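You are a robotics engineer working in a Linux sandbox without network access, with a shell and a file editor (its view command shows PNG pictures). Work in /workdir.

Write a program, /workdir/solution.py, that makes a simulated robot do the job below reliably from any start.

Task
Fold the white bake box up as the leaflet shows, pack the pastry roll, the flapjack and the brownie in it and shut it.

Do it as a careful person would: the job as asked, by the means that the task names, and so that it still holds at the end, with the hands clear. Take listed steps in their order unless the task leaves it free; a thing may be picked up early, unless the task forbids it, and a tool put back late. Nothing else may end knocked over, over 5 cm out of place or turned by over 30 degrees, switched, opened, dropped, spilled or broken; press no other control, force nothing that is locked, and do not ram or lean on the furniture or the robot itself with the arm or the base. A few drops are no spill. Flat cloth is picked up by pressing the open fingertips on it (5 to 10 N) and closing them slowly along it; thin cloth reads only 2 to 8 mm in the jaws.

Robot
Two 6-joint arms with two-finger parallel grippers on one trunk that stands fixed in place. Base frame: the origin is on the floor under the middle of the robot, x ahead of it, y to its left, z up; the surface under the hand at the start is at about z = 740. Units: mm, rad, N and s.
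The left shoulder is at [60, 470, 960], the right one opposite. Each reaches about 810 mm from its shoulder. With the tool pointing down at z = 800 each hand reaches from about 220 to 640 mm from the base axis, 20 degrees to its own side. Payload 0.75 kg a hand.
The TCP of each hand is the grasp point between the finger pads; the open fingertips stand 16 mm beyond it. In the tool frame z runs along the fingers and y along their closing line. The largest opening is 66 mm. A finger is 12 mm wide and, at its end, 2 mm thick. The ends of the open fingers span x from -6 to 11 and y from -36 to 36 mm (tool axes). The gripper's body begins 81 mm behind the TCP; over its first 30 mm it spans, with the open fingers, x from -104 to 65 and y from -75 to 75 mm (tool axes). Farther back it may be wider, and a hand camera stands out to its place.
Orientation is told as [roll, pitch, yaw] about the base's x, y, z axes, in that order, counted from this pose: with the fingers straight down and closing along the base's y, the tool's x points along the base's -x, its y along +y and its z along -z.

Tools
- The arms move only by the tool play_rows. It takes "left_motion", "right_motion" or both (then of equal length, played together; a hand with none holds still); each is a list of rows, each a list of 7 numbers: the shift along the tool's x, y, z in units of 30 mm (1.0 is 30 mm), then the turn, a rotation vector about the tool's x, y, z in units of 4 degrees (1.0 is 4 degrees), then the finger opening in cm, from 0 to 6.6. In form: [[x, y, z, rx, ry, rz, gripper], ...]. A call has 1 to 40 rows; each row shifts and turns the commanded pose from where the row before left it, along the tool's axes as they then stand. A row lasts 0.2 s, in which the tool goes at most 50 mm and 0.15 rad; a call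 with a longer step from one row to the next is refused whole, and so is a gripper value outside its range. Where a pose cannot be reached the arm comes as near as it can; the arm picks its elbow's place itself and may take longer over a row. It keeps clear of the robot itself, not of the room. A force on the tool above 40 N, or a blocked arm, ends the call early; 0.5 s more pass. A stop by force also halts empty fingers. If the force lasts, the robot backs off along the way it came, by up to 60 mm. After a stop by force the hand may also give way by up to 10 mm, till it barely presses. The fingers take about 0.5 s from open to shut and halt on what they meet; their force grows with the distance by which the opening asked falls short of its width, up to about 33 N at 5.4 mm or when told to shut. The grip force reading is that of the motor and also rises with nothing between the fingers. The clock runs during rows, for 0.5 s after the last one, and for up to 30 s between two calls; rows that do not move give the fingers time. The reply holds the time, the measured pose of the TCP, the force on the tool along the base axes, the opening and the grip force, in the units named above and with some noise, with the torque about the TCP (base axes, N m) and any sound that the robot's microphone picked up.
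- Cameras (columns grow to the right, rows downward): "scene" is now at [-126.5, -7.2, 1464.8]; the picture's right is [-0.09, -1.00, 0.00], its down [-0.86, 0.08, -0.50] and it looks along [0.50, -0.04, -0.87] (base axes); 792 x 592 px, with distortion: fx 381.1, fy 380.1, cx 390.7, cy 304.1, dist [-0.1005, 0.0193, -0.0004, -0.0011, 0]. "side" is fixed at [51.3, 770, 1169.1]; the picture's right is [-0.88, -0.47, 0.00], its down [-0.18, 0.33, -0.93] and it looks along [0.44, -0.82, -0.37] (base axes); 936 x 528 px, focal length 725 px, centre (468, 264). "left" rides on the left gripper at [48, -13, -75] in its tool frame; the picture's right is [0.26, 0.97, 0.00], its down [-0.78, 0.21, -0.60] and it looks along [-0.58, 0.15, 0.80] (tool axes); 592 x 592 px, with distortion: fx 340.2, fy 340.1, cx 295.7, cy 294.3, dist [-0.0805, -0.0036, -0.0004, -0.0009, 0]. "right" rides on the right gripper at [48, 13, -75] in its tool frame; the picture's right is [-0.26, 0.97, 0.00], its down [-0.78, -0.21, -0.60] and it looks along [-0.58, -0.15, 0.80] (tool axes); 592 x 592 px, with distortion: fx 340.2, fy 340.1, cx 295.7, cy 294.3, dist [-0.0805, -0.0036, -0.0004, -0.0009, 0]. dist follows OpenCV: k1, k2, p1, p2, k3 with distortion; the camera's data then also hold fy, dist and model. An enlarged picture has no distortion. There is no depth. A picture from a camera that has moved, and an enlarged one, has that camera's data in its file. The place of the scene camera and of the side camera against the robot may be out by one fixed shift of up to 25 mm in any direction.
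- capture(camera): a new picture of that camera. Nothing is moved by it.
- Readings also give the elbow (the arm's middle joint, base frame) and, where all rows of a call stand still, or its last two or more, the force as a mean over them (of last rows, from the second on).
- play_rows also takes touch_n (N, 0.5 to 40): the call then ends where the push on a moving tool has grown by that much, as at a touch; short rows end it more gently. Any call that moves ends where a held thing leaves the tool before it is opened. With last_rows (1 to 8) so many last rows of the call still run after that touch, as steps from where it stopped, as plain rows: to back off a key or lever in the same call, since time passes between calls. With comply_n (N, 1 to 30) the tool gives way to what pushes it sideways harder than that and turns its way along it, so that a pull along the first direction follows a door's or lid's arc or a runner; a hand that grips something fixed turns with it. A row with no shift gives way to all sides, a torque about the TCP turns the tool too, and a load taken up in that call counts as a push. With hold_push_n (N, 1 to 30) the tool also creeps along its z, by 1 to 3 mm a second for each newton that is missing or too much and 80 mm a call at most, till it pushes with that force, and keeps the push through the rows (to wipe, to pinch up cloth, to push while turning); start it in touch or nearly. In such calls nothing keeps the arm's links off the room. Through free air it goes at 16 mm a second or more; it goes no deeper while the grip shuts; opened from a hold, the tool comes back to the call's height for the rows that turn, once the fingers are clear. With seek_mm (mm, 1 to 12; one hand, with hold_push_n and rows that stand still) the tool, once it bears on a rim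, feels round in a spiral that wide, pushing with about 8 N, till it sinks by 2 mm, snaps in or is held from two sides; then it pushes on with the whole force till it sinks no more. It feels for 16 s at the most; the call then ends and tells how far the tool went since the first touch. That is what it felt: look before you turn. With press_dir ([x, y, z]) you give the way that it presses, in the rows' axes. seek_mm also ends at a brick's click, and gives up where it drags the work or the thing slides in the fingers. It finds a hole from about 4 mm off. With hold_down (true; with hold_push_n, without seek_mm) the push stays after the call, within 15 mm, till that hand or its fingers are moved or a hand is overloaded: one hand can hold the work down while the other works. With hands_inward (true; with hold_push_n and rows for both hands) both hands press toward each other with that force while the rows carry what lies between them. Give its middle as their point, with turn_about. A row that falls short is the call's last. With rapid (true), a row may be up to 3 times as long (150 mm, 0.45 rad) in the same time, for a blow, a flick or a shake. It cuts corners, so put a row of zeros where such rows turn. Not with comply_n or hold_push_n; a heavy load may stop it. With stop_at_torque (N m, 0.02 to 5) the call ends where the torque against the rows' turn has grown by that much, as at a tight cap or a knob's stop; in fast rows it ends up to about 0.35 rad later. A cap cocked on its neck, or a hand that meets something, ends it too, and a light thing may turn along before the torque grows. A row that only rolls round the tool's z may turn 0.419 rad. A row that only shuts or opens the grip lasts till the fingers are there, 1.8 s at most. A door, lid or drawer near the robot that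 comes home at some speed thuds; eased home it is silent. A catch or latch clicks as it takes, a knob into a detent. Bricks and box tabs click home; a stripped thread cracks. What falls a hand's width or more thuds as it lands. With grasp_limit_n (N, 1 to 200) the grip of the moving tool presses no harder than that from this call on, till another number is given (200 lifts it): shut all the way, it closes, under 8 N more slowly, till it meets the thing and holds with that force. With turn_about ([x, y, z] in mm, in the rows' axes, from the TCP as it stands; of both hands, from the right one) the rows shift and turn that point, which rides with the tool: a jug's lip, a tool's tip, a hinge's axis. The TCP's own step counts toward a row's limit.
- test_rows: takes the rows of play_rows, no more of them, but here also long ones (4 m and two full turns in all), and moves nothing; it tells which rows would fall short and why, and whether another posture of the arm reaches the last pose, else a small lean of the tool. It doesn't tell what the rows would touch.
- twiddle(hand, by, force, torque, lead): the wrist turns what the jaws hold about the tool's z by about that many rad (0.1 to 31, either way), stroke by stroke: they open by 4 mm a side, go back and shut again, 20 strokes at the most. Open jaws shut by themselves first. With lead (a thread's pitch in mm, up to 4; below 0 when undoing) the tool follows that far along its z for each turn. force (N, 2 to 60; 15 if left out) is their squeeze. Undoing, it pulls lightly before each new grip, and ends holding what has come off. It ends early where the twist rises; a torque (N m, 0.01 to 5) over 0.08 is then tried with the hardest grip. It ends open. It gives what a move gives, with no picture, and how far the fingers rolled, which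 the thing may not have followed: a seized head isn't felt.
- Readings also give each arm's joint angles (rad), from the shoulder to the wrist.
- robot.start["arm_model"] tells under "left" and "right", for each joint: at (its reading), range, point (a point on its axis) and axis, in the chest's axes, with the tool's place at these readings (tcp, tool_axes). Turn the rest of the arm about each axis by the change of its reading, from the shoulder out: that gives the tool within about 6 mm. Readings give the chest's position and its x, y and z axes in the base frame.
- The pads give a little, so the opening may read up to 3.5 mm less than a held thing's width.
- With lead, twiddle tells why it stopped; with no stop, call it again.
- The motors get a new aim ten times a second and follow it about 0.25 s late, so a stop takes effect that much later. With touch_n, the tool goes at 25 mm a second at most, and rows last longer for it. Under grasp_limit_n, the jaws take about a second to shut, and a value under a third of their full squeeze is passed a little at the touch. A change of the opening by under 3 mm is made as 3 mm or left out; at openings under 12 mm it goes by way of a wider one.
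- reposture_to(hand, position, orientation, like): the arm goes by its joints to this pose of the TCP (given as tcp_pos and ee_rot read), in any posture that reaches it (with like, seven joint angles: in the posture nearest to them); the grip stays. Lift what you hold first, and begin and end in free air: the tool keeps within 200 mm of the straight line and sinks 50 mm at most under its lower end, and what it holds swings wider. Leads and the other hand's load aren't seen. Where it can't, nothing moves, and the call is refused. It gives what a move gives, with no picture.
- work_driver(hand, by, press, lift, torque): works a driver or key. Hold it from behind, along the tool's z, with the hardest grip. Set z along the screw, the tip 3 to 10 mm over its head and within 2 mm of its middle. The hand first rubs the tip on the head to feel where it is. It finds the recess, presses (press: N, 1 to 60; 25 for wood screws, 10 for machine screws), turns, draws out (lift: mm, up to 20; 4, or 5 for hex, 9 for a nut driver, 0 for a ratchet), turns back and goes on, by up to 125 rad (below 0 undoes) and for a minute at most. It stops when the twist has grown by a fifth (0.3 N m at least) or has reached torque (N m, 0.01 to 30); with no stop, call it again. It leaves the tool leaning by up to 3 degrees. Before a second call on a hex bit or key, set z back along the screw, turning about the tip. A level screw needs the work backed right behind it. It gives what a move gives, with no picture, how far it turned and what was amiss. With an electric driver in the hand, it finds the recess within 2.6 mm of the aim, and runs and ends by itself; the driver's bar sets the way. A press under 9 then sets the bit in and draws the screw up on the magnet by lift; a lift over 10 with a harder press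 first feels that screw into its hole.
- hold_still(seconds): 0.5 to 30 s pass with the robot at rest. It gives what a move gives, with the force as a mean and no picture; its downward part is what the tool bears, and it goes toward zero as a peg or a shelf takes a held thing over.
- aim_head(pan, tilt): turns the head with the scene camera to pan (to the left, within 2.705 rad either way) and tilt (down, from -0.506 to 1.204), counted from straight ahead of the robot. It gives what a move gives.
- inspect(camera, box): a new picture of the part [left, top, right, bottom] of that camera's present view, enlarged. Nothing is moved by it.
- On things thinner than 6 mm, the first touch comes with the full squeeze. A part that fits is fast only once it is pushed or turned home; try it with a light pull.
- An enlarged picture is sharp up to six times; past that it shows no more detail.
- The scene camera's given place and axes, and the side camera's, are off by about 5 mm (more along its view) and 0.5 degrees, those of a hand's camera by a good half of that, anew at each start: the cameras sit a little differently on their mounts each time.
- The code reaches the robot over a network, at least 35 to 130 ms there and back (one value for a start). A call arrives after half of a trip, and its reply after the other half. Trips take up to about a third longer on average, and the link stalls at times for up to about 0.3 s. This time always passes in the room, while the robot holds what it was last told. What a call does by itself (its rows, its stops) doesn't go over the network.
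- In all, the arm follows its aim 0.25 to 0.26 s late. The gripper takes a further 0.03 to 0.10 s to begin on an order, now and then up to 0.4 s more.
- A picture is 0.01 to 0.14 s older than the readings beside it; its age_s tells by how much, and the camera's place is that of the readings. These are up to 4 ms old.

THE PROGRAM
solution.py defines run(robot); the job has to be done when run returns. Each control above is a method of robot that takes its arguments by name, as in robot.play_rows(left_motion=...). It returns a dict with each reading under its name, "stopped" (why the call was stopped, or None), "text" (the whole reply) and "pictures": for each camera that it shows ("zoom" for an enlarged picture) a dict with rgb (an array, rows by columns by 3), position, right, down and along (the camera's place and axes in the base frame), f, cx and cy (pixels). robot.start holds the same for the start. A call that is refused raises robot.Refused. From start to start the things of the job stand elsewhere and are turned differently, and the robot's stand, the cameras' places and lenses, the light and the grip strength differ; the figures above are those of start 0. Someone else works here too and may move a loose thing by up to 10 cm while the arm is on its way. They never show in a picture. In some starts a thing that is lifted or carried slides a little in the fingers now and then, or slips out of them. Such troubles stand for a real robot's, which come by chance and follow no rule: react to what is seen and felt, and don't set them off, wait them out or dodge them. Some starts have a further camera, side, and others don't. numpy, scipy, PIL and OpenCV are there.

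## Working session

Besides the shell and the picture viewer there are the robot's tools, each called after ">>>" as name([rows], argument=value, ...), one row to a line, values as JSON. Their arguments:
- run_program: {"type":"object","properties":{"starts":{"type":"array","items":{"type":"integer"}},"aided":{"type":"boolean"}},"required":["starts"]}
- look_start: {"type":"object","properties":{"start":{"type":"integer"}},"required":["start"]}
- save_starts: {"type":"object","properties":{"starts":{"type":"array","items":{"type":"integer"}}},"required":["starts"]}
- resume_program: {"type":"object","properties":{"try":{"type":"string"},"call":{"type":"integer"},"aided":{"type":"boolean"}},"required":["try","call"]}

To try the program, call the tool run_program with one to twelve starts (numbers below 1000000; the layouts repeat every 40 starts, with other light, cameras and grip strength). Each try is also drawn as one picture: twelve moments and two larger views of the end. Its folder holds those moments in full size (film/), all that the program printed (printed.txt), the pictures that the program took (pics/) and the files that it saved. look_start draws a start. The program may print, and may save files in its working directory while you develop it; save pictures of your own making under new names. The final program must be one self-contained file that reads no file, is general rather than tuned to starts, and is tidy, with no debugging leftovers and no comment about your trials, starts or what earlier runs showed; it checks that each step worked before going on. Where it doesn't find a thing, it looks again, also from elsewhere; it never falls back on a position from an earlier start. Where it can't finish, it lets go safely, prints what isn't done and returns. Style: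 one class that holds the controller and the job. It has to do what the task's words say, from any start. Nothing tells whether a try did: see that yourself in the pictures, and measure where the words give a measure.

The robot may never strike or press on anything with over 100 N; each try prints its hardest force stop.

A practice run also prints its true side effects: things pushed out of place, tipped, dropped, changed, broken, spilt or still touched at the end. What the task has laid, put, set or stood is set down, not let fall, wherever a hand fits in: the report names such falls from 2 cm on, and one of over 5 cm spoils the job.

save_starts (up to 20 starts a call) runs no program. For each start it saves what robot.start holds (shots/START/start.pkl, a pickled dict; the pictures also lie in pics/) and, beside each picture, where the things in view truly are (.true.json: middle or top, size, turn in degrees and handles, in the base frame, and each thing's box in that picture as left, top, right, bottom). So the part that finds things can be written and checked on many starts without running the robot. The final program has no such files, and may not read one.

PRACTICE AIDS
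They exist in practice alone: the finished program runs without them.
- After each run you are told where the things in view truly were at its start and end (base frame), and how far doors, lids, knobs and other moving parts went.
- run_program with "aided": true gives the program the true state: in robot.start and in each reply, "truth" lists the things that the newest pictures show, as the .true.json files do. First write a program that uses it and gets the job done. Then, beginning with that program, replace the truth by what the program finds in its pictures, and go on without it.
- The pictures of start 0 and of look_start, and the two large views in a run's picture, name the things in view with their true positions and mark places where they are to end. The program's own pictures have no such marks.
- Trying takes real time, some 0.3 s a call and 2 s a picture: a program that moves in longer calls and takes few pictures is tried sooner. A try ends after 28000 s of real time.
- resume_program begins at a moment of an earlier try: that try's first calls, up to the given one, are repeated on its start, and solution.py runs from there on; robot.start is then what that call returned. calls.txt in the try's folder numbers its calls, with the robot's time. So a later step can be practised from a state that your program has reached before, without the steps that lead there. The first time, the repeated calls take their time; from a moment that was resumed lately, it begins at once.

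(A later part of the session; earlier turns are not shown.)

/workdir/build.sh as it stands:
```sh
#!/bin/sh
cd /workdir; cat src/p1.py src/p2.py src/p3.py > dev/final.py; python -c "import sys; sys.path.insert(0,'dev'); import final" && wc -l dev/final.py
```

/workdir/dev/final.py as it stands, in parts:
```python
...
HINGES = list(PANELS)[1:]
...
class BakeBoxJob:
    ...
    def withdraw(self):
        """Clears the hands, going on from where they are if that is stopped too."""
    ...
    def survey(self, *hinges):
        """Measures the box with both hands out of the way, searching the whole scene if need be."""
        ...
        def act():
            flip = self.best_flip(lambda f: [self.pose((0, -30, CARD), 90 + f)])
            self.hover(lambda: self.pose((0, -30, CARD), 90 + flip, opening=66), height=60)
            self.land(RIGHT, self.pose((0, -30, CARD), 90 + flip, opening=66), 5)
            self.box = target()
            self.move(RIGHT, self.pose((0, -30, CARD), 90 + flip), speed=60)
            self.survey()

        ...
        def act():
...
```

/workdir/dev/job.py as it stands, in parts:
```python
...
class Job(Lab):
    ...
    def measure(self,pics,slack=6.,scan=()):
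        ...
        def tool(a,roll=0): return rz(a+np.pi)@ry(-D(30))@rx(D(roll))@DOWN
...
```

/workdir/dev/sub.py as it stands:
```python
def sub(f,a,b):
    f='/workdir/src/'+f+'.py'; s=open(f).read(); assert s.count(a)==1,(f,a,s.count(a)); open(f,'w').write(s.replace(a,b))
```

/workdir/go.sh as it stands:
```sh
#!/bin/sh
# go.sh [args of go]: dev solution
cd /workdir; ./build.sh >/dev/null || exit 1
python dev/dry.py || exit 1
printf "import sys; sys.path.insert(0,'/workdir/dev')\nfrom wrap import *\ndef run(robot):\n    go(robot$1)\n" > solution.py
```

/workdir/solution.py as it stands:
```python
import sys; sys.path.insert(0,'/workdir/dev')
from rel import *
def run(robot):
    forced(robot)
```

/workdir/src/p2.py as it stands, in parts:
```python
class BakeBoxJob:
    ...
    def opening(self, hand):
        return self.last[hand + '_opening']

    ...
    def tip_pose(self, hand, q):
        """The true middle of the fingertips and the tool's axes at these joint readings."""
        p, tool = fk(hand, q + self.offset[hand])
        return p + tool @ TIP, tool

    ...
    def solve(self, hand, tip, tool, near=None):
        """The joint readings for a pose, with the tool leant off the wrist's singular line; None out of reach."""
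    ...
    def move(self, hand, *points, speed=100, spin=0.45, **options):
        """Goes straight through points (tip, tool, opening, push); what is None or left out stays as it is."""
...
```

```bash
cd /workdir; python - <<'E'
import sys; sys.path.insert(0,'dev')
from sub import sub
sub('p2','''    def withdraw(self):
        """Clears the hands, going on from where they are if that is stopped too."""
        for _ in range(3):
            try:
                return self.clear_hands()
            except self.troubles as trouble:
                print(f'drawing back anew, as {trouble}')
        raise RuntimeError('the hands do not come clear')

    def clear_hands(self):
''','''    def withdraw(self):
''')
sub('p3','''        for _ in range(tries):
            if done():
                return
            try:
                act()
            except self.troubles as trouble:
                print(f'trying again, as {trouble}')
                self.withdraw()
                doubtful = [name for name in HINGES if self.doubt[name] > 5]
                measure() if measure and doubtful else self.survey(*doubtful)
        if not done():
            raise RuntimeError(f'{tries} tries did not do it')
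''','''        upset = False
        for tried in range(tries + 1):
            try:
                if upset:
                    self.withdraw()
                    doubtful = [name for name in HINGES if self.doubt[name] > 5]
                    measure() if measure and doubtful else self.survey(*doubtful)
                    upset = False
                if done():
                    return
                if tried < tries:
                    act()
            except self.troubles as trouble:
                print(f'trying again, as {trouble}')
                upset = True
        raise RuntimeError(f'{tries} tries did not do it')
''')
sub('p3','''            try:
                self.withdraw()
            except RuntimeError as trouble:
                print(trouble)''','''            for _ in range(3):
                try:
                    return self.withdraw()
                except self.troubles as trouble:
                    print(f'the hands are not clear yet, as {trouble}')''')
E
./go.sh "" ; cat dev/dry.py; cat dev/drymc.py; diff dev/final_098.py dev/final.py
```

```text
dry (388, -37, 4) 642 calls
dry (444, -196, -156) 671 calls
"""Runs every step without a robot, to catch slips of the pen and poses out of reach."""
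import sys,traceback; sys.path.insert(0,'/workdir/dev')
from final import *
import final
class Dry(BakeBoxJob):
    def __init__(s,box):
        s.offset={h:np.zeros(6) for h in HANDS}
        q={h:s.solve(h,REST[h],DOWN) for h in HANDS}; s.q=q
        class R: start={'right_finger_force':5,'left_finger_force':5,'time':0,'right_contact_force':[0,0,0]}; Refused=KeyError
        super().__init__(R); s.box=np.array(box,float); s.troubles=(RuntimeError,); s.n=0; s.inbox=set()
        s.bakes={'pastry roll':np.array([545.,222,-106]),'flapjack':np.array([474.,248,-115]),'brownie':np.array([401.,275,-102])}
    def read_joints(s,h): return s.goal[h] if hasattr(s,'goal') else s.q[h]
    def call(s,name,**a): s.n+=1; return dict(stopped=None,text='')
    def opening(s,h): return 38 if s.carrying or sys._getframe(1).f_code.co_name=='put' else max(s.grip[h],3)
    def look(s,*a,**k): return True
    def choose(s,g): s.angle.update(g[0])
    def find_blank(s): pass
    def calibrate(s,*h): pass
    def colour_view(s,*a): return None
    def find_bakes(s,n): pass
    def sight_bake(s,n,h): return 2,s.bakes[n],0
    def put(s,n): super().put(n); s.bakes[n]=np.array([*s.world(BAKES[n][5])[:2],s.box[2]-90])
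    def bear_down(s,*a): r=super().bear_down(*a); s.clicked=True; return r
    def press_lid(s): super().press_lid()
final.fit_bake=lambda v,n,p,s:(p,2,0)
final.print=lambda t: None if t.startswith('done') else print(t)
for box in ((388,-37,4),(444,-196,-156)):
    j=Dry(box); j.work(); print('dry',box,j.n,'calls')
"""Dry runs with the box anywhere within its tolerances."""
import sys,collections,traceback; sys.path.insert(0,'/workdir/dev')
src=open('/workdir/dev/dry.py').read().split('for box in')[0]; exec(src)
from multiprocessing import Pool
class MC(Dry):
    def jitter(s,target,tol):
        while True:
            d=s.rng.uniform(-1,1,3)*tol*[1,1,0.4]
            if 0.6*tol<np.hypot(*d[:2])+2.5*abs(d[2])<tol-0.1: s.box=np.array(target,float)+d; return
    def place(s,target,tolerance=12):
        super().place(target,tolerance); s.jitter(target,tolerance)
    def pack(s,name):
        if not s.pushed: s.jitter(FOR_PACKING,20)
        super().pack(name)
    def insist(s,done,act,tries=4,measure=None):
        def logged():
            try: act()
            except RuntimeError as e:
                tb=[f.name for f in traceback.extract_tb(e.__traceback__)]
                s.errs.append(('<'.join([n for n in tb[::-1] if n not in('act','logged','<lambda>','insist')][:3]),str(e)[:22],np.round(s.box).tolist())); raise
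        return super().insist(done,logged,tries,measure)
import glob,json
def layout(k):
    tr={}
    for f in glob.glob(f'/workdir/shots/{k}/pics/*.true.json'):
        d=json.load(open(f)); d=d if isinstance(d,list) else d.get('things',d)
        for t in d: tr[t['name']]=t
    b=tr['white bake box']; A=[(0,0)]; B=[b['centre'][:2]]
    for n,v in {'right side':(-91.5,0),'left side':(91.5,0),'front wall':(0,74),'back wall':(0,-74)}.items():
        if 'white bake box '+n in tr: A.append(v); B.append(tr['white bake box '+n]['pivot'][:2])
    A=np.array(A,float);B=np.array(B,float); a=A-A.mean(0); bb=B-B.mean(0)
    yaw=np.degrees(np.arctan2((a[:,0]*bb[:,1]-a[:,1]*bb[:,0]).sum(),(a*bb).sum()))
    return np.r_[b['centre'][:2],yaw],{n:np.array([*tr[n]['centre'][:2],tr[n]['yaw']],float) for n in BAKES}
def one(k):
    rng=np.random.default_rng(k); box,bakes=layout(k%40); j=MC(box); j.rng=rng; j.errs=[]; out=[]; j.bakes=bakes
    at=rng.integers(2,19); steps=j.steps(); a=rng.uniform(0,360); d=np.r_[rng.uniform(40,100)*np.array([cos(a),sin(a)]),rng.uniform(-15,15)]
    def push(): j.box=j.box+d; j.pushed=True; out.append(f'(step {at} {np.round(j.box)})')
    j.pushed=False; j.steps=lambda:steps[:at]+[('push',push)]+steps[at:]
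    j.offset={h:np.radians(rng.normal(0,[0.6,0.6,0.6,2.5,1.5,2.5])) for h in HANDS}
    final.print=lambda t: out.append(t) if t.startswith('stopped') else None
    try: j.work()
    except Exception as e: out.append(repr(e))
    return j.errs,out
if __name__=='__main__':
    with Pool(4) as p: R=p.map(one,range(int(sys.argv[1])))
    C=collections.defaultdict(list)
    for k,(e,o) in enumerate(R):
        for x in e: C[x[:2]].append((k,x[2]))
        if len(o)>1: print(k,*[x[:110] for x in o])
    for key,v in C.items(): print(key,len({k for k,_ in v}),'runs',[b for _,b in v][:5])
813a814,820
>     def let_go(self, hand, by):
>         """Opens the fingers this much wider, rising so that the lower finger of a rolled hand goes no deeper."""
>         (tip, tool), now = self.tip_pose(hand, self.goal[hand]), min(66., self.opening(hand))
>         self.grip[hand], opening, slope = now, min(66, now + by), abs(tool[2, 1])
>         self.move(hand, (tip + 4 * slope * EZ,), (tip + (4 + (opening - now) / 2) * slope * EZ, None, opening), (),
>                   speed=12, grasp_limit_n=200)
> 
828c835
<             self.squeeze(hand, min(66, self.opening(hand) + (10 if hand == LEFT and self.bakes else 28)))
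---
>             self.let_go(hand, 10 if hand == LEFT and self.bakes else 28)
1113,1115c1120,1121
<         for _ in range(tries):
<             if done():
<                 return
---
>         upset = False
>         for tried in range(tries + 1):
1117c1123,1131
<                 act()
---
>                 if upset:
>                     self.withdraw()
>                     doubtful = [name for name in HINGES if self.doubt[name] > 5]
>                     measure() if measure and doubtful else self.survey(*doubtful)
>                     upset = False
>                 if done():
>                     return
>                 if tried < tries:
>                     act()
1120,1124c1134,1135
<                 self.withdraw()
<                 doubtful = [name for name in HINGES if self.doubt[name] > 5]
<                 measure() if measure and doubtful else self.survey(*doubtful)
<         if not done():
<             raise RuntimeError(f'{tries} tries did not do it')
---
>                 upset = True
>         raise RuntimeError(f'{tries} tries did not do it')
1311c1322
<         self.move(RIGHT, (None, None, None, ZERO), (tip + 5 * EZ, tool, grip), speed=25)
---
>         self.move(RIGHT, (self.aim(RIGHT) + 2 * EZ, None, None, ZERO), (tip + 5 * EZ, tool, grip), speed=20)
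1890,1893c1901,1905
<             try:
<                 self.withdraw()
<             except self.troubles as trouble:
<                 print(f'the hands could not be drawn back: {trouble}')
---
>             for _ in range(3):
>                 try:
>                     return self.withdraw()
>                 except self.troubles as trouble:
>                     print(f'the hands are not clear yet, as {trouble}')
```

```bash
cd /workdir; python - <<'E'
import sys; sys.path.insert(0,'dev')
from sub import sub
sub('p2','''        (tip, tool), now = self.tip_pose(hand, self.goal[hand]), min(66., self.opening(hand))
        self.grip[hand], opening, slope = now, min(66, now + by), abs(tool[2, 1])
        self.move(hand, (tip + 4 * slope * EZ,), (tip + (4 + (opening - now) / 2) * slope * EZ, None, opening), (),
                  speed=12, grasp_limit_n=200)
''','''        tip, tool = self.tip_pose(hand, self.goal[hand])
        self.grip[hand], opening = np.minimum(66., self.opening(hand) + np.array([4, by]))
        lift = (6 + (opening - self.grip[hand]) / 2) * abs(tool[2, 1]) * EZ
        if self.solve(hand, tip + lift, tool, self.goal[hand]) is None:
            lift = ZERO
        self.move(hand, (tip + lift / 3,), (tip + lift, None, opening), (), speed=12, grasp_limit_n=200)
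''')
E
./go.sh "" && printf "import sys; sys.path.insert(0,'/workdir/dev')\nfrom rel import *\ndef run(robot):\n    forced(robot)\n" > solution.py
```

```text
dry (388, -37, 4) 642 calls
dry (444, -196, -156) 671 calls
```

>>> resume_program(try="098_start157", call=607, aided=true)

```text
start 157: the program ran to its end; ended at 1392 s after 15 calls; force stops 1, the hardest at 51 N; side effects: none; picture: runs/103_start157/film.png
truly, at the start (base frame, mm): white bake box middle [444.0, -159.0, 741.0], turned -170.0 degrees; pastry roll middle [432.0, 235.0, 758.0], turned 124.0 degrees; white bake box inside top [444.0, -160.0, 743.0], turned -170.0 degrees; flapjack middle [497.0, 272.0, 755.0], turned 115.0 degrees; brownie middle [565.0, 311.0, 756.0], turned 128.0 degrees; baking sheet middle [497.0, 272.0, 744.0], turned 120.0 degrees; white bake box right front ear middle [311.0, -81.0, 741.0], turned to -0.0 degrees (shut 90.0, open 0.0); white bake box inner wall middle [416.0, -4.0, 741.0], turned to -0.0 degrees (shut 90.0, open 0.0); white bake box right side middle [329.0, -179.0, 741.0], turned to 0.0 degrees (shut 90.0, open 0.0); white bake box front wall middle [426.0, -60.0, 741.0], turned to -0.0 degrees (shut 90.0, open 0.0); white bake box wall top middle [421.0, -32.0, 741.0], turned to -0.0 degrees (shut 90.0, open 0.0); white bake box left front ear middle [542.0, -39.0, 741.0], turned to -0.0 degrees (shut 90.0, open 0.0); white bake box right back ear middle [346.0, -277.0, 741.0], turned to 0.0 degrees (shut 90.0, open 0.0); orange t-shirt middle [584.0, 554.0, 775.0], its own corners (two of the hem, then the upper outer ends) [[644.0, 578.0, 741.0], [593.0, 531.0, 741.0], [478.0, 565.0, 741.0], [560.0, 593.0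, 741.0]], the middle of its top edge [568.0, 575.0, 817.0], 17% lying open; white bake box back wall middle [462.0, -257.0, 741.0], turned to -0.0 degrees (shut 90.0, open 0.0); white bake box left side middle [559.0, -138.0, 741.0], turned to 0.0 degrees (shut 90.0, open 0.0)
truly, at the end (base frame, mm): white bake box middle [419.0, -137.0, 742.0], turned -177.0 degrees; pastry roll middle [432.0, 235.0, 758.0], turned 124.0 degrees; white bake box inside top [419.0, -139.0, 743.0], turned -177.0 degrees; flapjack middle [497.0, 272.0, 755.0], turned 115.0 degrees; brownie middle [565.0, 311.0, 756.0], turned 128.0 degrees; white bake box lid flap middle [436.0, -421.0, 742.0], turned to 0.3 degrees (shut 90.0, open 0.0); white bake box right lid wing middle [343.0, -340.0, 761.0], turned to 88.7 degrees (shut 90.0, open 0.0); orange t-shirt middle [584.0, 554.0, 775.0], its own corners (two of the hem, then the upper outer ends) [[644.0, 578.0, 741.0], [593.0, 531.0, 741.0], [478.0, 565.0, 741.0], [560.0, 593.0, 741.0]], the middle of its top edge [568.0, 575.0, 817.0], 17% lying open; white bake box lid middle [430.0, -331.0, 741.0], turned to 0.0 degrees (shut 90.0, open 0.0); baking sheet middle [497.0, 272.0, 744.0], turned 120.0 degrees; lens cloth middle [537.0, -776.0, 756.0], its own corners [[509.0, -702.0, 741.0], [517.0, -783.0, 741.0], [601.0, -892.0, 741.0], [479.0, -802.0, 741.0]], 24% lying open; white bake box left lid wing middle [537.0, -328.0, 742.0], turned to 0.6 degrees (shut 90.0, open 0.0); white bake box right back ear middle [360.0, -212.0, 767.0], turned to 89.7 degrees (shut 90.0, open 0.0); white bake box back wall middle [425.0, -237.0, 742.0], turned to -0.0 degrees (shut 90.0, open 0.0); white bake box left back ear middle [486.0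, -204.0, 767.0], turned to 89.6 degrees (shut 90.0, open 0.0)
truly, parts that move: white bake box right front ear turns from 90 (shut) to 0 (open) degrees: -0 at the start, -0 to 89.6 on the way, 89.6 at the end; white bake box inner wall turns from 90 (shut) to 0 (open) degrees: -0 at the start, -0 to 88.8 on the way, 88.8 at the end; white bake box right side turns from 90 (shut) to 0 (open) degrees: 0 at the start, 0 to 89.2 on the way, 89.2 at the end; white bake box front wall turns from 90 (shut) to 0 (open) degrees: -0 at the start, -0 to -0 on the way, -0 at the end; white bake box wall top turns from 90 (shut) to 0 (open) degrees: -0 at the start, -0 to 90.4 on the way, 90.4 at the end; white bake box left front ear turns from 90 (shut) to 0 (open) degrees: -0 at the start, -0 to -0 on the way, -0 at the end; white bake box right back ear turns from 90 (shut) to 0 (open) degrees: 0 at the start, 0 to 89.7 on the way, 89.7 at the end; white bake box back wall turns from 90 (shut) to 0 (open) degrees: -0 at the start, -0.1 to -0 on the way, -0 at the end
STOP stopped in row 4 (right hand): the force on the tool passed its limit at 51 N (the reading F [-1.4, -0.1, 4.7] tcp [356.7, -349.3, 757.0] w 17.7 wing 123.6 [415.0, -140.0, 742.0] 0
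let go left F [-0.3, -0.8, 3.8] tcp [356.1, -349.3, 756.8] w 17.7 wing 123.0 [415.0, -140.0, 742.0] 0
let go right F [10.5, 3.4, -8.7] tcp [357.5, -349.5, 767.6] w 45.8 wing 88.7 [419.0, -137.0, 742.0] 0
withdrawn F [-0.3, -1.1, 4.0] tcp [305.8, -561.1, 968.6] w 65.8 wing 88.7 [419.0, -137.0, 742.0] 0
```

```bash
cd /workdir; ./build.sh; cp dev/final.py solution.py; mkdir -p src_104; cp src/*.py src_104/; cp dev/final.py dev/final_104.py; awk 'length>120' solution.py | wc -l
```

```text
1911 dev/final.py
0
```

>>> run_program(starts=[159,160,161,162,163,164,165,166,167,168,169,170])

```text
start 159: the program ran to its end; ended at 2119 s after 904 calls; force stops 0; side effects: none; picture: runs/104_start159/film.png
truly, at the start (base frame, mm): white bake box middle [423.0, -261.0, 741.0], turned 153.0 degrees; pastry roll middle [309.0, 189.0, 758.0], turned 11.0 degrees; white bake box inside top [422.0, -262.0, 743.0], turned 153.0 degrees; flapjack middle [318.0, 114.0, 755.0], turned 2.0 degrees; brownie middle [327.0, 37.0, 756.0], turned 15.0 degrees; baking sheet middle [318.0, 114.0, 744.0], turned 7.0 degrees; white bake box right side middle [318.0, -207.0, 741.0], turned to 0.0 degrees (shut 90.0, open 0.0); white bake box right front ear middle [365.0, -118.0, 741.0], turned to -0.0 degrees (shut 90.0, open 0.0); white bake box right back ear middle [273.0, -295.0, 741.0], turned to 0.0 degrees (shut 90.0, open 0.0); white bake box front wall middle [468.0, -172.0, 741.0], turned to -0.0 degrees (shut 90.0, open 0.0); white bake box wall top middle [482.0, -146.0, 741.0], turned to -0.0 degrees (shut 90.0, open 0.0); white bake box inner wall middle [495.0, -121.0, 741.0], turned to -0.0 degrees (shut 90.0, open 0.0); white bake box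 back wall middle [377.0, -349.0, 741.0], turned to -0.0 degrees (shut 90.0, open 0.0); white bake box right lid wing middle [237.0, -387.0, 741.0], turned to 0.0 degrees (shut 90.0, open 0.0); white bake box left side middle [527.0, -315.0, 741.0], turned to 0.0 degrees (shut 90.0, open 0.0); white bake box lid middle [333.0, -433.0, 741.0], turned to 0.0 degrees (shut 90.0, open 0.0)
truly, at the end (base frame, mm): white bake box middle [360.0, -136.0, 741.0], turned -164.0 degrees; pastry roll middle [305.0, -157.0, 757.0], turned -66.0 degrees; white bake box inside top [361.0, -138.0, 743.0], turned -164.0 degrees; flapjack middle [417.0, -122.0, 754.0], turned -76.0 degrees; brownie middle [365.0, -146.0, 755.0], turned 17.0 degrees; orange t-shirt middle [534.0, 404.0, 775.0], its own corners (two of the hem, then the upper outer ends) [[594.0, 428.0, 741.0], [543.0, 381.0, 741.0], [428.0, 415.0, 741.0], [510.0, 443.0, 741.0]], the middle of its top edge [518.0, 425.0, 817.0], 17% lying open; white bake box right back ear middle [320.0, -222.0, 767.0], turned to 89.4 degrees (shut 90.0, open 0.0); white bake box back wall middle [382.0, -208.0, 767.0], turned to 87.5 degrees (shut 90.0, open 0.0); white bake box right lid wing middle [278.0, -164.0, 774.0], turned to 90.4 degrees (shut 90.0, open 0.0); white bake box left back ear middle [441.0, -186.0, 767.0], turned to 89.4 degrees (shut 90.0, open 0.0); baking sheet middle [318.0, 114.0, 744.0], turned 7.0 degrees; white bake box right side middle [272.0, -162.0, 767.0], turned to 89.2 degrees (shut 90.0, open 0.0)
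truly, parts that move: white bake box right side turns from 90 (shut) to 0 (open) degrees: 0 at the start, 0 to 140.6 on the way, 89.2 at the end; white bake box right front ear turns from 90 (shut) to 0 (open) degrees: -0 at the start, -9.1 to 141.5 on the way, 89.6 at the end; white bake box right back ear turns from 90 (shut) to 0 (open) degrees: 0 at the start, -9.3 to 152.5 on the way, 89.4 at the end; white bake box front wall turns from 90 (shut) to 0 (open) degrees: -0 at the start, -1.4 to 93.6 on the way, 89.4 at the end; white bake box wall top turns from 90 (shut) to 0 (open) degrees: -0 at the start, -0.4 to 97.4 on the way, 88.9 at the end; white bake box inner wall turns from 90 (shut) to 0 (open) degrees: -0 at the start, -0 to 108.5 on the way, 90.3 at the end; white bake box back wall turns from 90 (shut) to 0 (open) degrees: -0 at the start, -0.5 to 90.5 on the way, 87.5 at the end; white bake box right lid wing turns from 90 (shut) to 0 (open) degrees: 0 at the start, 0 to 155.9 on the way, 90.4 at the end
done: find the flat box
done: measure the right arm
done: draw the box near
done: fold up the nearer side
done: turn the box square
done: measure both arms
done: fold up the other side
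done: fold in the right ears
done: fold in the left ears
done: raise the front wall
done: lock the front wall
done: fold the right wing
done: fold the left wing
done: fold the flap
done: raise the back wall
done: pack the pastry roll
done: pack the flapjack
done: pack the brownie
done: shut the lid

start 160: the program ran to its end; ended at 2194 s after 951 calls; force stops 1, the hardest at 40 N; side effects: none; picture: runs/104_start160/film.png
truly, at the start (base frame, mm): white bake box middle [388.0, -37.0, 741.0], turned -176.0 degrees; pastry roll middle [545.0, 222.0, 758.0], turned -106.0 degrees; white bake box inside top [389.0, -39.0, 743.0], turned -176.0 degrees; flapjack middle [474.0, 248.0, 755.0], turned -115.0 degrees; brownie middle [401.0, 275.0, 756.0], turned -102.0 degrees; white bake box right side middle [272.0, -46.0, 741.0], turned to 0.0 degrees (shut 90.0, open 0.0); white bake box back wall middle [396.0, -136.0, 741.0], turned to -0.0 degrees (shut 90.0, open 0.0); white bake box front wall middle [381.0, 63.0, 741.0], turned to -0.0 degrees (shut 90.0, open 0.0); white bake box right back ear middle [279.0, -145.0, 741.0], turned to 0.0 degrees (shut 90.0, open 0.0); white bake box right front ear middle [264.0, 54.0, 741.0], turned to -0.0 degrees (shut 90.0, open 0.0); white bake box wall top middle [379.0, 91.0, 741.0], turned to -0.0 degrees (shut 90.0, open 0.0); white bake box left side middle [505.0, -28.0, 741.0], turned to 0.0 degrees (shut 90.0, open 0.0); white bake box inner wall middle [377.0, 120.0, 741.0], turned to -0.0 degrees (shut 90.0, open 0.0); white bake box left back ear middle [513.0, -127.0, 741.0], turned to 0.0 degrees (shut 90.0, open 0.0); white bake box lid middle [403.0, -231.0, 741.0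], turned to 0.0 degrees (shut 90.0, open 0.0); white bake box left front ear middle [498.0, 72.0, 741.0], turned to -0.0 degrees (shut 90.0, open 0.0)
truly, at the end (base frame, mm): white bake box middle [365.0, -144.0, 741.0], turned -163.0 degrees; pastry roll middle [311.0, -167.0, 757.0], turned -69.0 degrees; white bake box inside top [365.0, -146.0, 743.0], turned -163.0 degrees; flapjack middle [422.0, -132.0, 754.0], turned -77.0 degrees; brownie middle [369.0, -155.0, 755.0], turned -73.0 degrees; orange t-shirt middle [534.0, 554.0, 775.0], its own corners (two of the hem, then the upper outer ends) [[593.0, 579.0, 741.0], [543.0, 531.0, 741.0], [428.0, 565.0, 741.0], [509.0, 593.0, 741.0]], the middle of its top edge [518.0, 575.0, 817.0], 17% lying open; lens cloth middle [487.0, -776.0, 756.0], its own corners [[459.0, -701.0, 741.0], [468.0, -782.0, 741.0], [552.0, -892.0, 741.0], [429.0, -802.0, 741.0]], 24% lying open; baking sheet middle [474.0, 248.0, 744.0], turned -110.0 degrees; white bake box right back ear middle [325.0, -230.0, 767.0], turned to 89.4 degrees (shut 90.0, open 0.0); white bake box back wall middle [386.0, -216.0, 767.0], turned to 87.5 degrees (shut 90.0, open 0.0); white bake box right lid wing middle [283.0, -173.0, 774.0], turned to 91.1 degrees (shut 90.0, open 0.0); white bake box right side middle [277.0, -171.0, 767.0], turned to 89.2 degrees (shut 90.0, open 0.0); white bake box left back ear middle [446.0, -194.0, 767.0], turned to 89.4 degrees (shut 90.0, open 0.0); white bake box lid middle [367.0, -151.0, 793.0], turned to 92.0 degrees (shut 90.0, open 0.0)
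truly, parts that move: white bake box right side turns from 90 (shut) to 0 (open) degrees: 0 at the start, 0 to 140.1 on the way, 89.2 at the end; white bake box back wall turns from 90 (shut) to 0 (open) degrees: -0 at the start, -0.7 to 90.5 on the way, 87.5 at the end; white bake box front wall turns from 90 (shut) to 0 (open) degrees: -0 at the start, -2.3 to 92.4 on the way, 89.4 at the end; white bake box right back ear turns from 90 (shut) to 0 (open) degrees: 0 at the start, -8.2 to 153.3 on the way, 89.4 at the end; white bake box right front ear turns from 90 (shut) to 0 (open) degrees: -0 at the start, -8 to 141.9 on the way, 89.6 at the end; white bake box wall top turns from 90 (shut) to 0 (open) degrees: -0 at the start, -0.5 to 93.5 on the way, 89.4 at the end; white bake box left side turns from 90 (shut) to 0 (open) degrees: 0 at the start, 0 to 139.7 on the way, 89.2 at the end; white bake box inner wall turns from 90 (shut) to 0 (open) degrees: -0 at the start, -0.9 to 108.8 on the way, 89.8 at the end
done: find the flat box
done: measure the right arm
done: draw the box near
done: fold up the nearer side
done: turn the box square
done: measure both arms
done: fold up the other side
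done: fold in the right ears
done: fold in the left ears
done: raise the front wall
pressing no harder, as stopped in row 1 (right hand): the force on the tool passed its limit at 40 N (the readings are from after the stop); the commanded pose is now the measured one
done: lock the front wall
done: fold the right wing
done: fold the left wing
done: fold the flap
done: raise the back wall
done: pack the pastry roll
done: pack the flapjack
done: pack the brownie
done: shut the lid

start 161: the program ran to its end; ended at 2069 s after 888 calls; force stops 0; side effects: none; picture: runs/104_start161/film.png
truly, at the start (base frame, mm): white bake box middle [410.0, -187.0, 741.0], turned -177.0 degrees; pastry roll middle [395.0, 247.0, 758.0], turned 52.0 degrees; white bake box inside top [410.0, -189.0, 743.0], turned -177.0 degrees; flapjack middle [451.0, 197.0, 755.0], turned 43.0 degrees; brownie middle [509.0, 145.0, 756.0], turned 56.0 degrees; white bake box right side middle [293.0, -194.0, 741.0], turned to 0.0 degrees (shut 90.0, open 0.0); white bake box right front ear middle [288.0, -94.0, 741.0], turned to -0.0 degrees (shut 90.0, open 0.0); white bake box front wall middle [404.0, -87.0, 741.0], turned to -0.0 degrees (shut 90.0, open 0.0); white bake box wall top middle [403.0, -59.0, 741.0], turned to -0.0 degrees (shut 90.0, open 0.0); white bake box inner wall middle [401.0, -30.0, 741.0], turned to -0.0 degrees (shut 90.0, open 0.0); white bake box right back ear middle [299.0, -293.0, 741.0], turned to 0.0 degrees (shut 90.0, open 0.0); white bake box back wall middle [416.0, -287.0, 741.0], turned to -0.0 degrees (shut 90.0, open 0.0); baking sheet middle [451.0, 197.0, 744.0], turned 48.0 degrees; white bake box left side middle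 [527.0, -180.0, 741.0], turned to 0.0 degrees (shut 90.0, open 0.0); white bake box left front ear middle [521.0, -80.0, 741.0], turned to -0.0 degrees (shut 90.0, open 0.0); white bake box right lid wing middle [316.0, -390.0, 741.0], turned to 0.0 degrees (shut 90.0, open 0.0)
truly, at the end (base frame, mm): white bake box middle [359.0, -134.0, 741.0], turned -162.0 degrees; pastry roll middle [301.0, -156.0, 757.0], turned -67.0 degrees; white bake box inside top [359.0, -136.0, 743.0], turned -162.0 degrees; flapjack middle [414.0, -123.0, 754.0], turned -78.0 degrees; brownie middle [364.0, -149.0, 755.0], turned 17.0 degrees; orange t-shirt middle [534.0, 504.0, 775.0], its own corners (two of the hem, then the upper outer ends) [[594.0, 528.0, 741.0], [543.0, 481.0, 741.0], [428.0, 515.0, 741.0], [510.0, 543.0, 741.0]], the middle of its top edge [518.0, 525.0, 817.0], 17% lying open; lens cloth middle [487.0, -826.0, 756.0], its own corners [[459.0, -752.0, 741.0], [467.0, -833.0, 741.0], [551.0, -942.0, 741.0], [429.0, -852.0, 741.0]], 24% lying open; white bake box right back ear middle [320.0, -221.0, 767.0], turned to 89.4 degrees (shut 90.0, open 0.0); baking sheet middle [451.0, 197.0, 744.0], turned 48.0 degrees; white bake box back wall middle [382.0, -206.0, 767.0], turned to 87.5 degrees (shut 90.0, open 0.0); white bake box right lid wing middle [277.0, -165.0, 774.0], turned to 88.9 degrees (shut 90.0, open 0.0); white bake box right side middle [271.0, -162.0, 767.0], turned to 89.2 degrees (shut 90.0, open 0.0); white bake box left back ear middle [441.0, -183.0, 767.0], turned to 89.4 degrees (shut 90.0, open 0.0)
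truly, parts that move: white bake box right side turns from 90 (shut) to 0 (open) degrees: 0 at the start, 0 to 136.7 on the way, 89.2 at the end; white bake box right front ear turns from 90 (shut) to 0 (open) degrees: -0 at the start, -3.6 to 146 on the way, 89.6 at the end; white bake box front wall turns from 90 (shut) to 0 (open) degrees: -0 at the start, -1.6 to 101.1 on the way, 89.4 at the end; white bake box wall top turns from 90 (shut) to 0 (open) degrees: -0 at the start, -0.5 to 92.4 on the way, 87.9 at the end; white bake box inner wall turns from 90 (shut) to 0 (open) degrees: -0 at the start, -0 to 108.8 on the way, 91.3 at the end; white bake box right back ear turns from 90 (shut) to 0 (open) degrees: 0 at the start, -3.1 to 152.9 on the way, 89.4 at the end; white bake box back wall turns from 90 (shut) to 0 (open) degrees: -0 at the start, -1.1 to 90.5 on the way, 87.5 at the end; white bake box left side turns from 90 (shut) to 0 (open) degrees: 0 at the start, 0 to 138.2 on the way, 89.2 at the end
done: find the flat box
done: measure the right arm
done: draw the box near
done: fold up the nearer side
done: turn the box square
done: measure both arms
done: fold up the other side
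done: fold in the right ears
done: fold in the left ears
done: raise the front wall
done: lock the front wall
done: fold the right wing
done: fold the left wing
done: fold the flap
done: raise the back wall
done: pack the pastry roll
done: pack the flapjack
done: pack the brownie
done: shut the lid

start 162: the program ran to its end; ended at 2262 s after 1015 calls; force stops 0; side effects: none; picture: runs/104_start162/film.png
truly, at the start (base frame, mm): white bake box middle [417.0, -145.0, 741.0], turned -175.0 degrees; pastry roll middle [467.0, 250.0, 758.0], turned 52.0 degrees; white bake box inside top [417.0, -147.0, 743.0], turned -175.0 degrees; flapjack middle [523.0, 200.0, 755.0], turned 43.0 degrees; brownie middle [581.0, 147.0, 756.0], turned 56.0 degrees; white bake box back wall middle [426.0, -244.0, 741.0], turned to -0.0 degrees (shut 90.0, open 0.0); white bake box right side middle [300.0, -155.0, 741.0], turned to 0.0 degrees (shut 90.0, open 0.0); white bake box right back ear middle [309.0, -254.0, 741.0], turned to 0.0 degrees (shut 90.0, open 0.0); white bake box left side middle [533.0, -134.0, 741.0], turned to 0.0 degrees (shut 90.0, open 0.0); white bake box left back ear middle [542.0, -233.0, 741.0], turned to 0.0 degrees (shut 90.0, open 0.0); white bake box front wall middle [408.0, -45.0, 741.0], turned to -0.0 degrees (shut 90.0, open 0.0); white bake box lid middle [434.0, -338.0, 741.0], turned to 0.0 degrees (shut 90.0, open 0.0); white bake box wall top middle [405.0, -17.0, 741.0], turned to -0.0 degrees (shut 90.0, open 0.0); box leaflet middle [668.0, -172.0, 873.0], turned -90.0 degrees; white bake box right front ear middle [291.0, -56.0, 741.0], turned to -0.0 degrees (shut 90.0, open 0.0); white bake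 box right lid wing middle [328.0, -351.0, 741.0], turned to 0.0 degrees (shut 90.0, open 0.0)
truly, at the end (base frame, mm): white bake box middle [360.0, -138.0, 741.0], turned -163.0 degrees; pastry roll middle [306.0, -155.0, 757.0], turned -72.0 degrees; white bake box inside top [361.0, -140.0, 743.0], turned -163.0 degrees; flapjack middle [415.0, -124.0, 754.0], turned -72.0 degrees; brownie middle [367.0, -146.0, 755.0], turned 17.0 degrees; orange t-shirt middle [534.0, 504.0, 775.0], its own corners (two of the hem, then the upper outer ends) [[594.0, 528.0, 741.0], [543.0, 481.0, 741.0], [428.0, 515.0, 741.0], [510.0, 543.0, 741.0]], the middle of its top edge [518.0, 525.0, 817.0], 17% lying open; white bake box right back ear middle [320.0, -225.0, 767.0], turned to 89.4 degrees (shut 90.0, open 0.0); lens cloth middle [487.0, -826.0, 756.0], its own corners [[459.0, -752.0, 741.0], [467.0, -833.0, 741.0], [551.0, -942.0, 741.0], [429.0, -852.0, 741.0]], 24% lying open; white bake box back wall middle [382.0, -210.0, 767.0], turned to 87.5 degrees (shut 90.0, open 0.0); baking sheet middle [523.0, 200.0, 744.0], turned 48.0 degrees; white bake box right lid wing middle [278.0, -168.0, 772.0], turned to 87.9 degrees (shut 90.0, open 0.0); white bake box right side middle [272.0, -165.0, 767.0], turned to 89.4 degrees (shut 90.0, open 0.0); white bake box left back ear middle [441.0, -188.0, 767.0], turned to 89.4 degrees (shut 90.0, open 0.0)
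truly, parts that move: white bake box back wall turns from 90 (shut) to 0 (open) degrees: -0 at the start, -0.9 to 90.5 on the way, 87.5 at the end; white bake box right side turns from 90 (shut) to 0 (open) degrees: 0 at the start, 0 to 140.1 on the way, 89.4 at the end; white bake box right back ear turns from 90 (shut) to 0 (open) degrees: 0 at the start, -8.1 to 152 on the way, 89.4 at the end; white bake box left side turns from 90 (shut) to 0 (open) degrees: 0 at the start, 0 to 142.7 on the way, 89.4 at the end; white bake box left back ear turns from 90 (shut) to 0 (open) degrees: 0 at the start, -13.8 to 151.9 on the way, 89.4 at the end; white bake box front wall turns from 90 (shut) to 0 (open) degrees: -0 at the start, -1.4 to 94.4 on the way, 89.4 at the end; white bake box lid turns from 90 (shut) to 0 (open) degrees: 0 at the start, -0.4 to 93.2 on the way, 93.2 at the end; white bake box wall top turns from 90 (shut) to 0 (open) degrees: -0 at the start, -0.4 to 97.8 on the way, 89.2 at the end
done: find the flat box
done: measure the right arm
done: draw the box near
done: fold up the nearer side
done: turn the box square
done: measure both arms
done: fold up the other side
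done: fold in the right ears
done: fold in the left ears
done: raise the front wall
done: lock the front wall
done: fold the right wing
done: fold the left wing
done: fold the flap
done: raise the back wall
done: pack the pastry roll
done: pack the flapjack
done: pack the brownie
done: shut the lid

start 163: the program ran to its end; ended at 2167 s after 897 calls; force stops 0; side effects: none; picture: runs/104_start163/film.png
truly, at the start (base frame, mm): white bake box middle [444.0, -196.0, 741.0], turned 24.0 degrees; pastry roll middle [509.0, 335.0, 758.0], turned -6.0 degrees; white bake box inside top [443.0, -194.0, 743.0], turned 24.0 degrees; flapjack middle [496.0, 262.0, 755.0], turned -15.0 degrees; brownie middle [483.0, 185.0, 756.0], turned -2.0 degrees; white bake box lid middle [366.0, -18.0, 741.0], turned to 0.0 degrees (shut 90.0, open 0.0); white bake box back wall middle [404.0, -105.0, 741.0], turned to -0.0 degrees (shut 90.0, open 0.0); white bake box left lid wing middle [267.0, -58.0, 741.0], turned to 0.0 degrees (shut 90.0, open 0.0); white bake box left back ear middle [297.0, -152.0, 741.0], turned to 0.0 degrees (shut 90.0, open 0.0); white bake box lid flap middle [330.0, 64.0, 741.0], turned to 0.0 degrees (shut 90.0, open 0.0); white bake box right lid wing middle [462.0, 27.0, 741.0], turned to 0.0 degrees (shut 90.0, open 0.0); white bake box right back ear middle [511.0, -58.0, 741.0], turned to 0.0 degrees (shut 90.0, open 0.0); white bake box left side middle [336.0, -243.0, 741.0], turned to 0.0 degrees (shut 90.0, open 0.0); white bake box right side middle [551.0, -149.0, 741.0], turned to 0.0 degrees (shut 90.0, open 0.0); baking sheet middle [496.0, 262.0, 744.0], turned -10.0 degrees; white bake box front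 wall middle [484.0, -287.0, 741.0], turned to -0.0 degrees (shut 90.0, open 0.0)
truly, at the end (base frame, mm): white bake box middle [361.0, -131.0, 741.0], turned -161.0 degrees; pastry roll middle [306.0, -149.0, 757.0], turned -65.0 degrees; white bake box inside top [362.0, -132.0, 743.0], turned -161.0 degrees; flapjack middle [418.0, -114.0, 754.0], turned -76.0 degrees; brownie middle [368.0, -143.0, 755.0], turned -71.0 degrees; orange t-shirt middle [584.0, 554.0, 775.0], its own corners (two of the hem, then the upper outer ends) [[643.0, 579.0, 741.0], [593.0, 531.0, 741.0], [478.0, 565.0, 741.0], [559.0, 593.0, 741.0]], the middle of its top edge [568.0, 575.0, 817.0], 17% lying open; baking sheet middle [496.0, 262.0, 744.0], turned -10.0 degrees; lens cloth middle [537.0, -776.0, 756.0], its own corners [[509.0, -701.0, 741.0], [518.0, -782.0, 741.0], [602.0, -892.0, 741.0], [479.0, -802.0, 741.0]], 24% lying open; white bake box right back ear middle [324.0, -218.0, 767.0], turned to 89.4 degrees (shut 90.0, open 0.0); white bake box back wall middle [385.0, -202.0, 767.0], turned to 87.5 degrees (shut 90.0, open 0.0); white bake box right lid wing middle [280.0, -162.0, 773.0], turned to 91.3 degrees (shut 90.0, open 0.0)
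truly, parts that move: white bake box lid turns from 90 (shut) to 0 (open) degrees: 0 at the start, -0.3 to 92.2 on the way, 92.2 at the end; white bake box back wall turns from 90 (shut) to 0 (open) degrees: -0 at the start, -0.7 to 90.5 on the way, 87.5 at the end; white bake box left lid wing turns from 90 (shut) to 0 (open) degrees: 0 at the start, 0 to 160.1 on the way, 90.5 at the end; white bake box left back ear turns from 90 (shut) to 0 (open) degrees: 0 at the start, -6.8 to 152.6 on the way, 89.4 at the end; white bake box lid flap turns from 90 (shut) to 0 (open) degrees: 0 at the start, 0 to 105.4 on the way, 87.4 at the end; white bake box right lid wing turns from 90 (shut) to 0 (open) degrees: 0 at the start, 0 to 155.8 on the way, 91.3 at the end; white bake box right back ear turns from 90 (shut) to 0 (open) degrees: 0 at the start, -9.7 to 152.7 on the way, 89.4 at the end; white bake box left side turns from 90 (shut) to 0 (open) degrees: 0 at the start, 0 to 139.4 on the way, 89.2 at the end
done: find the flat box
done: measure the right arm
done: draw the box near
done: fold up the nearer side
done: turn the box square
done: measure both arms
done: fold up the other side
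done: fold in the right ears
done: fold in the left ears
done: raise the front wall
done: lock the front wall
done: fold the right wing
done: fold the left wing
done: fold the flap
done: raise the back wall
done: pack the pastry roll
done: pack the flapjack
done: pack the brownie
done: shut the lid

start 164: the program ran to its end; ended at 2132 s after 930 calls; force stops 0; side effects: none; picture: runs/104_start164/film.png
truly, at the start (base frame, mm): white bake box middle [480.0, -137.0, 741.0], turned -173.0 degrees; pastry roll middle [571.0, 193.0, 758.0], turned -68.0 degrees; white bake box inside top [480.0, -139.0, 743.0], turned -173.0 degrees; flapjack middle [500.0, 169.0, 755.0], turned -77.0 degrees; brownie middle [426.0, 145.0, 756.0], turned -64.0 degrees; white bake box right side middle [364.0, -151.0, 741.0], turned to 0.0 degrees (shut 90.0, open 0.0); white bake box right front ear middle [352.0, -52.0, 741.0], turned to -0.0 degrees (shut 90.0, open 0.0); white bake box front wall middle [468.0, -38.0, 741.0], turned to -0.0 degrees (shut 90.0, open 0.0); white bake box right back ear middle [376.0, -250.0, 741.0], turned to 0.0 degrees (shut 90.0, open 0.0); white bake box wall top middle [465.0, -9.0, 741.0], turned to -0.0 degrees (shut 90.0, open 0.0); white bake box back wall middle [492.0, -236.0, 741.0], turned to -0.0 degrees (shut 90.0, open 0.0); white bake box inner wall middle [462.0, 19.0, 741.0], turned to -0.0 degrees (shut 90.0, open 0.0); white bake box left side middle [597.0, -123.0, 741.0], turned to 0.0 degrees (shut 90.0, open 0.0); white bake box left front ear middle [585.0, -24.0, 741.0], turned to -0.0 degrees (shut 90.0, open 0.0); white bake box right lid wing middle [398.0, -346.0, 741.0], turned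 to 0.0 degrees (shut 90.0, open 0.0); white bake box lid middle [503.0, -330.0, 741.0], turned to 0.0 degrees (shut 90.0, open 0.0)
truly, at the end (base frame, mm): white bake box middle [358.0, -138.0, 741.0], turned -164.0 degrees; pastry roll middle [303.0, -158.0, 757.0], turned -65.0 degrees; white bake box inside top [358.0, -139.0, 743.0], turned -164.0 degrees; flapjack middle [416.0, -127.0, 754.0], turned -81.0 degrees; brownie middle [364.0, -150.0, 755.0], turned -74.0 degrees; orange t-shirt middle [584.0, 454.0, 775.0], its own corners (two of the hem, then the upper outer ends) [[644.0, 478.0, 741.0], [593.0, 431.0, 741.0], [478.0, 465.0, 741.0], [560.0, 493.0, 741.0]], the middle of its top edge [568.0, 475.0, 817.0], 17% lying open; white bake box right back ear middle [317.0, -224.0, 767.0], turned to 89.4 degrees (shut 90.0, open 0.0); white bake box back wall middle [379.0, -210.0, 767.0], turned to 87.5 degrees (shut 90.0, open 0.0); baking sheet middle [500.0, 169.0, 744.0], turned -72.0 degrees; white bake box right lid wing middle [275.0, -166.0, 773.0], turned to 89.5 degrees (shut 90.0, open 0.0); white bake box right side middle [270.0, -164.0, 767.0], turned to 89.2 degrees (shut 90.0, open 0.0); white bake box left back ear middle [439.0, -188.0, 767.0], turned to 89.4 degrees (shut 90.0, open 0.0)
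truly, parts that move: white bake box right side turns from 90 (shut) to 0 (open) degrees: 0 at the start, 0 to 140.6 on the way, 89.2 at the end; white bake box right front ear turns from 90 (shut) to 0 (open) degrees: -0 at the start, -9.1 to 140.9 on the way, 89.6 at the end; white bake box front wall turns from 90 (shut) to 0 (open) degrees: -0 at the start, -1.4 to 95.1 on the way, 89.4 at the end; white bake box right back ear turns from 90 (shut) to 0 (open) degrees: 0 at the start, -9.3 to 151.1 on the way, 89.4 at the end; white bake box wall top turns from 90 (shut) to 0 (open) degrees: -0 at the start, -0.4 to 97.7 on the way, 89.3 at the end; white bake box back wall turns from 90 (shut) to 0 (open) degrees: -0 at the start, -0.9 to 90.5 on the way, 87.5 at the end; white bake box inner wall turns from 90 (shut) to 0 (open) degrees: -0 at the start, -0 to 108 on the way, 89.9 at the end; white bake box left side turns from 90 (shut) to 0 (open) degrees: 0 at the start, 0 to 133.8 on the way, 89.2 at the end
done: find the flat box
done: measure the right arm
done: draw the box near
done: fold up the nearer side
done: turn the box square
done: measure both arms
done: fold up the other side
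done: fold in the right ears
done: fold in the left ears
done: raise the front wall
done: lock the front wall
done: fold the right wing
done: fold the left wing
done: fold the flap
done: raise the back wall
done: pack the pastry roll
done: pack the flapjack
done: pack the brownie
done: shut the lid

start 165: the program ran to its end; ended at 2301 s after 1006 calls; force stops 0; side effects: none; picture: runs/104_start165/film.png
truly, at the start (base frame, mm): white bake box middle [401.0, -108.0, 741.0], turned 160.0 degrees; pastry roll middle [441.0, 200.0, 758.0], turned -71.0 degrees; white bake box inside top [401.0, -110.0, 743.0], turned 160.0 degrees; flapjack middle [369.0, 180.0, 755.0], turned -80.0 degrees; brownie middle [294.0, 160.0, 756.0], turned -67.0 degrees; baking sheet middle [369.0, 180.0, 744.0], turned -75.0 degrees; white bake box right front ear middle [326.0, 26.0, 741.0], turned to -0.0 degrees (shut 90.0, open 0.0); white bake box inner wall middle [456.0, 39.0, 741.0], turned to -0.0 degrees (shut 90.0, open 0.0); white bake box wall top middle [446.0, 12.0, 741.0], turned to -0.0 degrees (shut 90.0, open 0.0); white bake box right side middle [292.0, -68.0, 741.0], turned to 0.0 degrees (shut 90.0, open 0.0); white bake box right back ear middle [257.0, -161.0, 741.0], turned to 0.0 degrees (shut 90.0, open 0.0); white bake box front wall middle [436.0, -15.0, 741.0], turned to -0.0 degrees (shut 90.0, open 0.0); white bake box back wall middle [367.0, -202.0, 741.0], turned to -0.0 degrees (shut 90.0, open 0.0); white bake box right lid wing middle [233.0, -256.0, 741.0], turned to 0.0 degrees (shut 90.0, open 0.0); white bake box left side middle [511.0, -149.0, 741.0], turned to 0.0 degrees (shut 90.0, open 0.0); white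 bake box lid middle [334.0, -290.0, 741.0], turned to 0.0 degrees (shut 90.0, open 0.0)
truly, at the end (base frame, mm): white bake box middle [353.0, -135.0, 741.0], turned -163.0 degrees; pastry roll middle [297.0, -155.0, 757.0], turned -68.0 degrees; white bake box inside top [353.0, -136.0, 743.0], turned -163.0 degrees; flapjack middle [405.0, -114.0, 754.0], turned -71.0 degrees; brownie middle [356.0, -146.0, 755.0], turned -74.0 degrees; orange t-shirt middle [534.0, 504.0, 775.0], its own corners (two of the hem, then the upper outer ends) [[593.0, 529.0, 741.0], [543.0, 481.0, 741.0], [428.0, 515.0, 741.0], [509.0, 543.0, 741.0]], the middle of its top edge [518.0, 525.0, 817.0], 17% lying open; lens cloth middle [487.0, -826.0, 756.0], its own corners [[459.0, -751.0, 741.0], [468.0, -832.0, 741.0], [552.0, -942.0, 741.0], [429.0, -852.0, 741.0]], 24% lying open; white bake box right back ear middle [313.0, -221.0, 767.0], turned to 89.4 degrees (shut 90.0, open 0.0); baking sheet middle [369.0, 180.0, 744.0], turned -75.0 degrees; white bake box back wall middle [375.0, -207.0, 767.0], turned to 87.5 degrees (shut 90.0, open 0.0); white bake box right lid wing middle [271.0, -164.0, 773.0], turned to 91.4 degrees (shut 90.0, open 0.0); white bake box left back ear middle [434.0, -184.0, 767.0], turned to 89.4 degrees (shut 90.0, open 0.0); white bake box right side middle [265.0, -162.0, 767.0], turned to 89.3 degrees (shut 90.0, open 0.0)
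truly, parts that move: white bake box right front ear turns from 90 (shut) to 0 (open) degrees: -0 at the start, -6.7 to 141.1 on the way, 89.6 at the end; white bake box inner wall turns from 90 (shut) to 0 (open) degrees: -0 at the start, -0 to 109.6 on the way, 89.7 at the end; white bake box wall top turns from 90 (shut) to 0 (open) degrees: -0 at the start, -0.5 to 97.7 on the way, 89.5 at the end; white bake box right side turns from 90 (shut) to 0 (open) degrees: 0 at the start, 0 to 139.4 on the way, 89.3 at the end; white bake box right back ear turns from 90 (shut) to 0 (open) degrees: 0 at the start, -6.8 to 151.4 on the way, 89.4 at the end; white bake box front wall turns from 90 (shut) to 0 (open) degrees: -0 at the start, -1.8 to 93.6 on the way, 89.4 at the end; white bake box back wall turns from 90 (shut) to 0 (open) degrees: -0 at the start, -1.3 to 90.5 on the way, 87.5 at the end; white bake box right lid wing turns from 90 (shut) to 0 (open) degrees: 0 at the start, 0 to 155.2 on the way, 91.4 at the end
done: find the flat box
done: measure the right arm
done: draw the box near
done: fold up the nearer side
done: turn the box square
done: measure both arms
done: fold up the other side
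done: fold in the right ears
done: fold in the left ears
done: raise the front wall
done: lock the front wall
done: fold the right wing
done: fold the left wing
done: fold the flap
done: raise the back wall
done: pack the pastry roll
trying again, as stopped in row 13 (left hand): the held thing left the tool; the commanded pose is now the measured one
done: pack the flapjack
done: pack the brownie
done: shut the lid

start 166: the program ran to its end; ended at 2188 s after 949 calls; force stops 0; side effects: none; picture: runs/104_start166/film.png
truly, at the start (base frame, mm): white bake box middle [416.0, -116.0, 741.0], turned -164.0 degrees; pastry roll middle [324.0, 270.0, 758.0], turned 80.0 degrees; white bake box inside top [416.0, -118.0, 743.0], turned -164.0 degrees; flapjack middle [396.0, 252.0, 755.0], turned 71.0 degrees; brownie middle [472.0, 234.0, 756.0], turned 84.0 degrees; baking sheet middle [396.0, 252.0, 744.0], turned 76.0 degrees; white bake box right side middle [303.0, -147.0, 741.0], turned to 0.0 degrees (shut 90.0, open 0.0); white bake box front wall middle [389.0, -20.0, 741.0], turned to -0.0 degrees (shut 90.0, open 0.0); white bake box right front ear middle [276.0, -51.0, 741.0], turned to -0.0 degrees (shut 90.0, open 0.0); white bake box wall top middle [381.0, 8.0, 741.0], turned to -0.0 degrees (shut 90.0, open 0.0); white bake box inner wall middle [374.0, 35.0, 741.0], turned to -0.0 degrees (shut 90.0, open 0.0); white bake box right back ear middle [330.0, -243.0, 741.0], turned to 0.0 degrees (shut 90.0, open 0.0); white bake box back wall middle [443.0, -212.0, 741.0], turned to -0.0 degrees (shut 90.0, open 0.0); white bake box left side middle [529.0, -84.0, 741.0], turned to 0.0 degrees (shut 90.0, open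 0.0); white bake box left front ear middle [502.0, 12.0, 741.0], turned to -0.0 degrees (shut 90.0, open 0.0); white bake box left back ear middle [555.0, -180.0, 741.0], turned to 0.0 degrees (shut 90.0, open 0.0)
truly, at the end (base frame, mm): white bake box middle [367.0, -137.0, 741.0], turned -162.0 degrees; pastry roll middle [312.0, -160.0, 757.0], turned 116.0 degrees; white bake box inside top [367.0, -138.0, 743.0], turned -162.0 degrees; flapjack middle [422.0, -126.0, 754.0], turned 102.0 degrees; brownie middle [370.0, -147.0, 755.0], turned 18.0 degrees; orange t-shirt middle [534.0, 604.0, 775.0], its own corners (two of the hem, then the upper outer ends) [[593.0, 629.0, 741.0], [543.0, 581.0, 741.0], [428.0, 615.0, 741.0], [509.0, 643.0, 741.0]], the middle of its top edge [518.0, 625.0, 817.0], 17% lying open; lens cloth middle [487.0, -726.0, 756.0], its own corners [[459.0, -651.0, 741.0], [468.0, -732.0, 741.0], [552.0, -842.0, 741.0], [429.0, -752.0, 741.0]], 24% lying open; baking sheet middle [396.0, 252.0, 744.0], turned 76.0 degrees; white bake box right back ear middle [328.0, -224.0, 767.0], turned to 89.4 degrees (shut 90.0, open 0.0); white bake box back wall middle [390.0, -209.0, 767.0], turned to 87.5 degrees (shut 90.0, open 0.0); white bake box right lid wing middle [285.0, -167.0, 772.0], turned to 88.0 degrees (shut 90.0, open 0.0); white bake box right side middle [279.0, -165.0, 767.0], turned to 89.3 degrees (shut 90.0, open 0.0); white bake box left back ear middle [449.0, -185.0, 767.0], turned to 89.4 degrees (shut 90.0, open 0.0)
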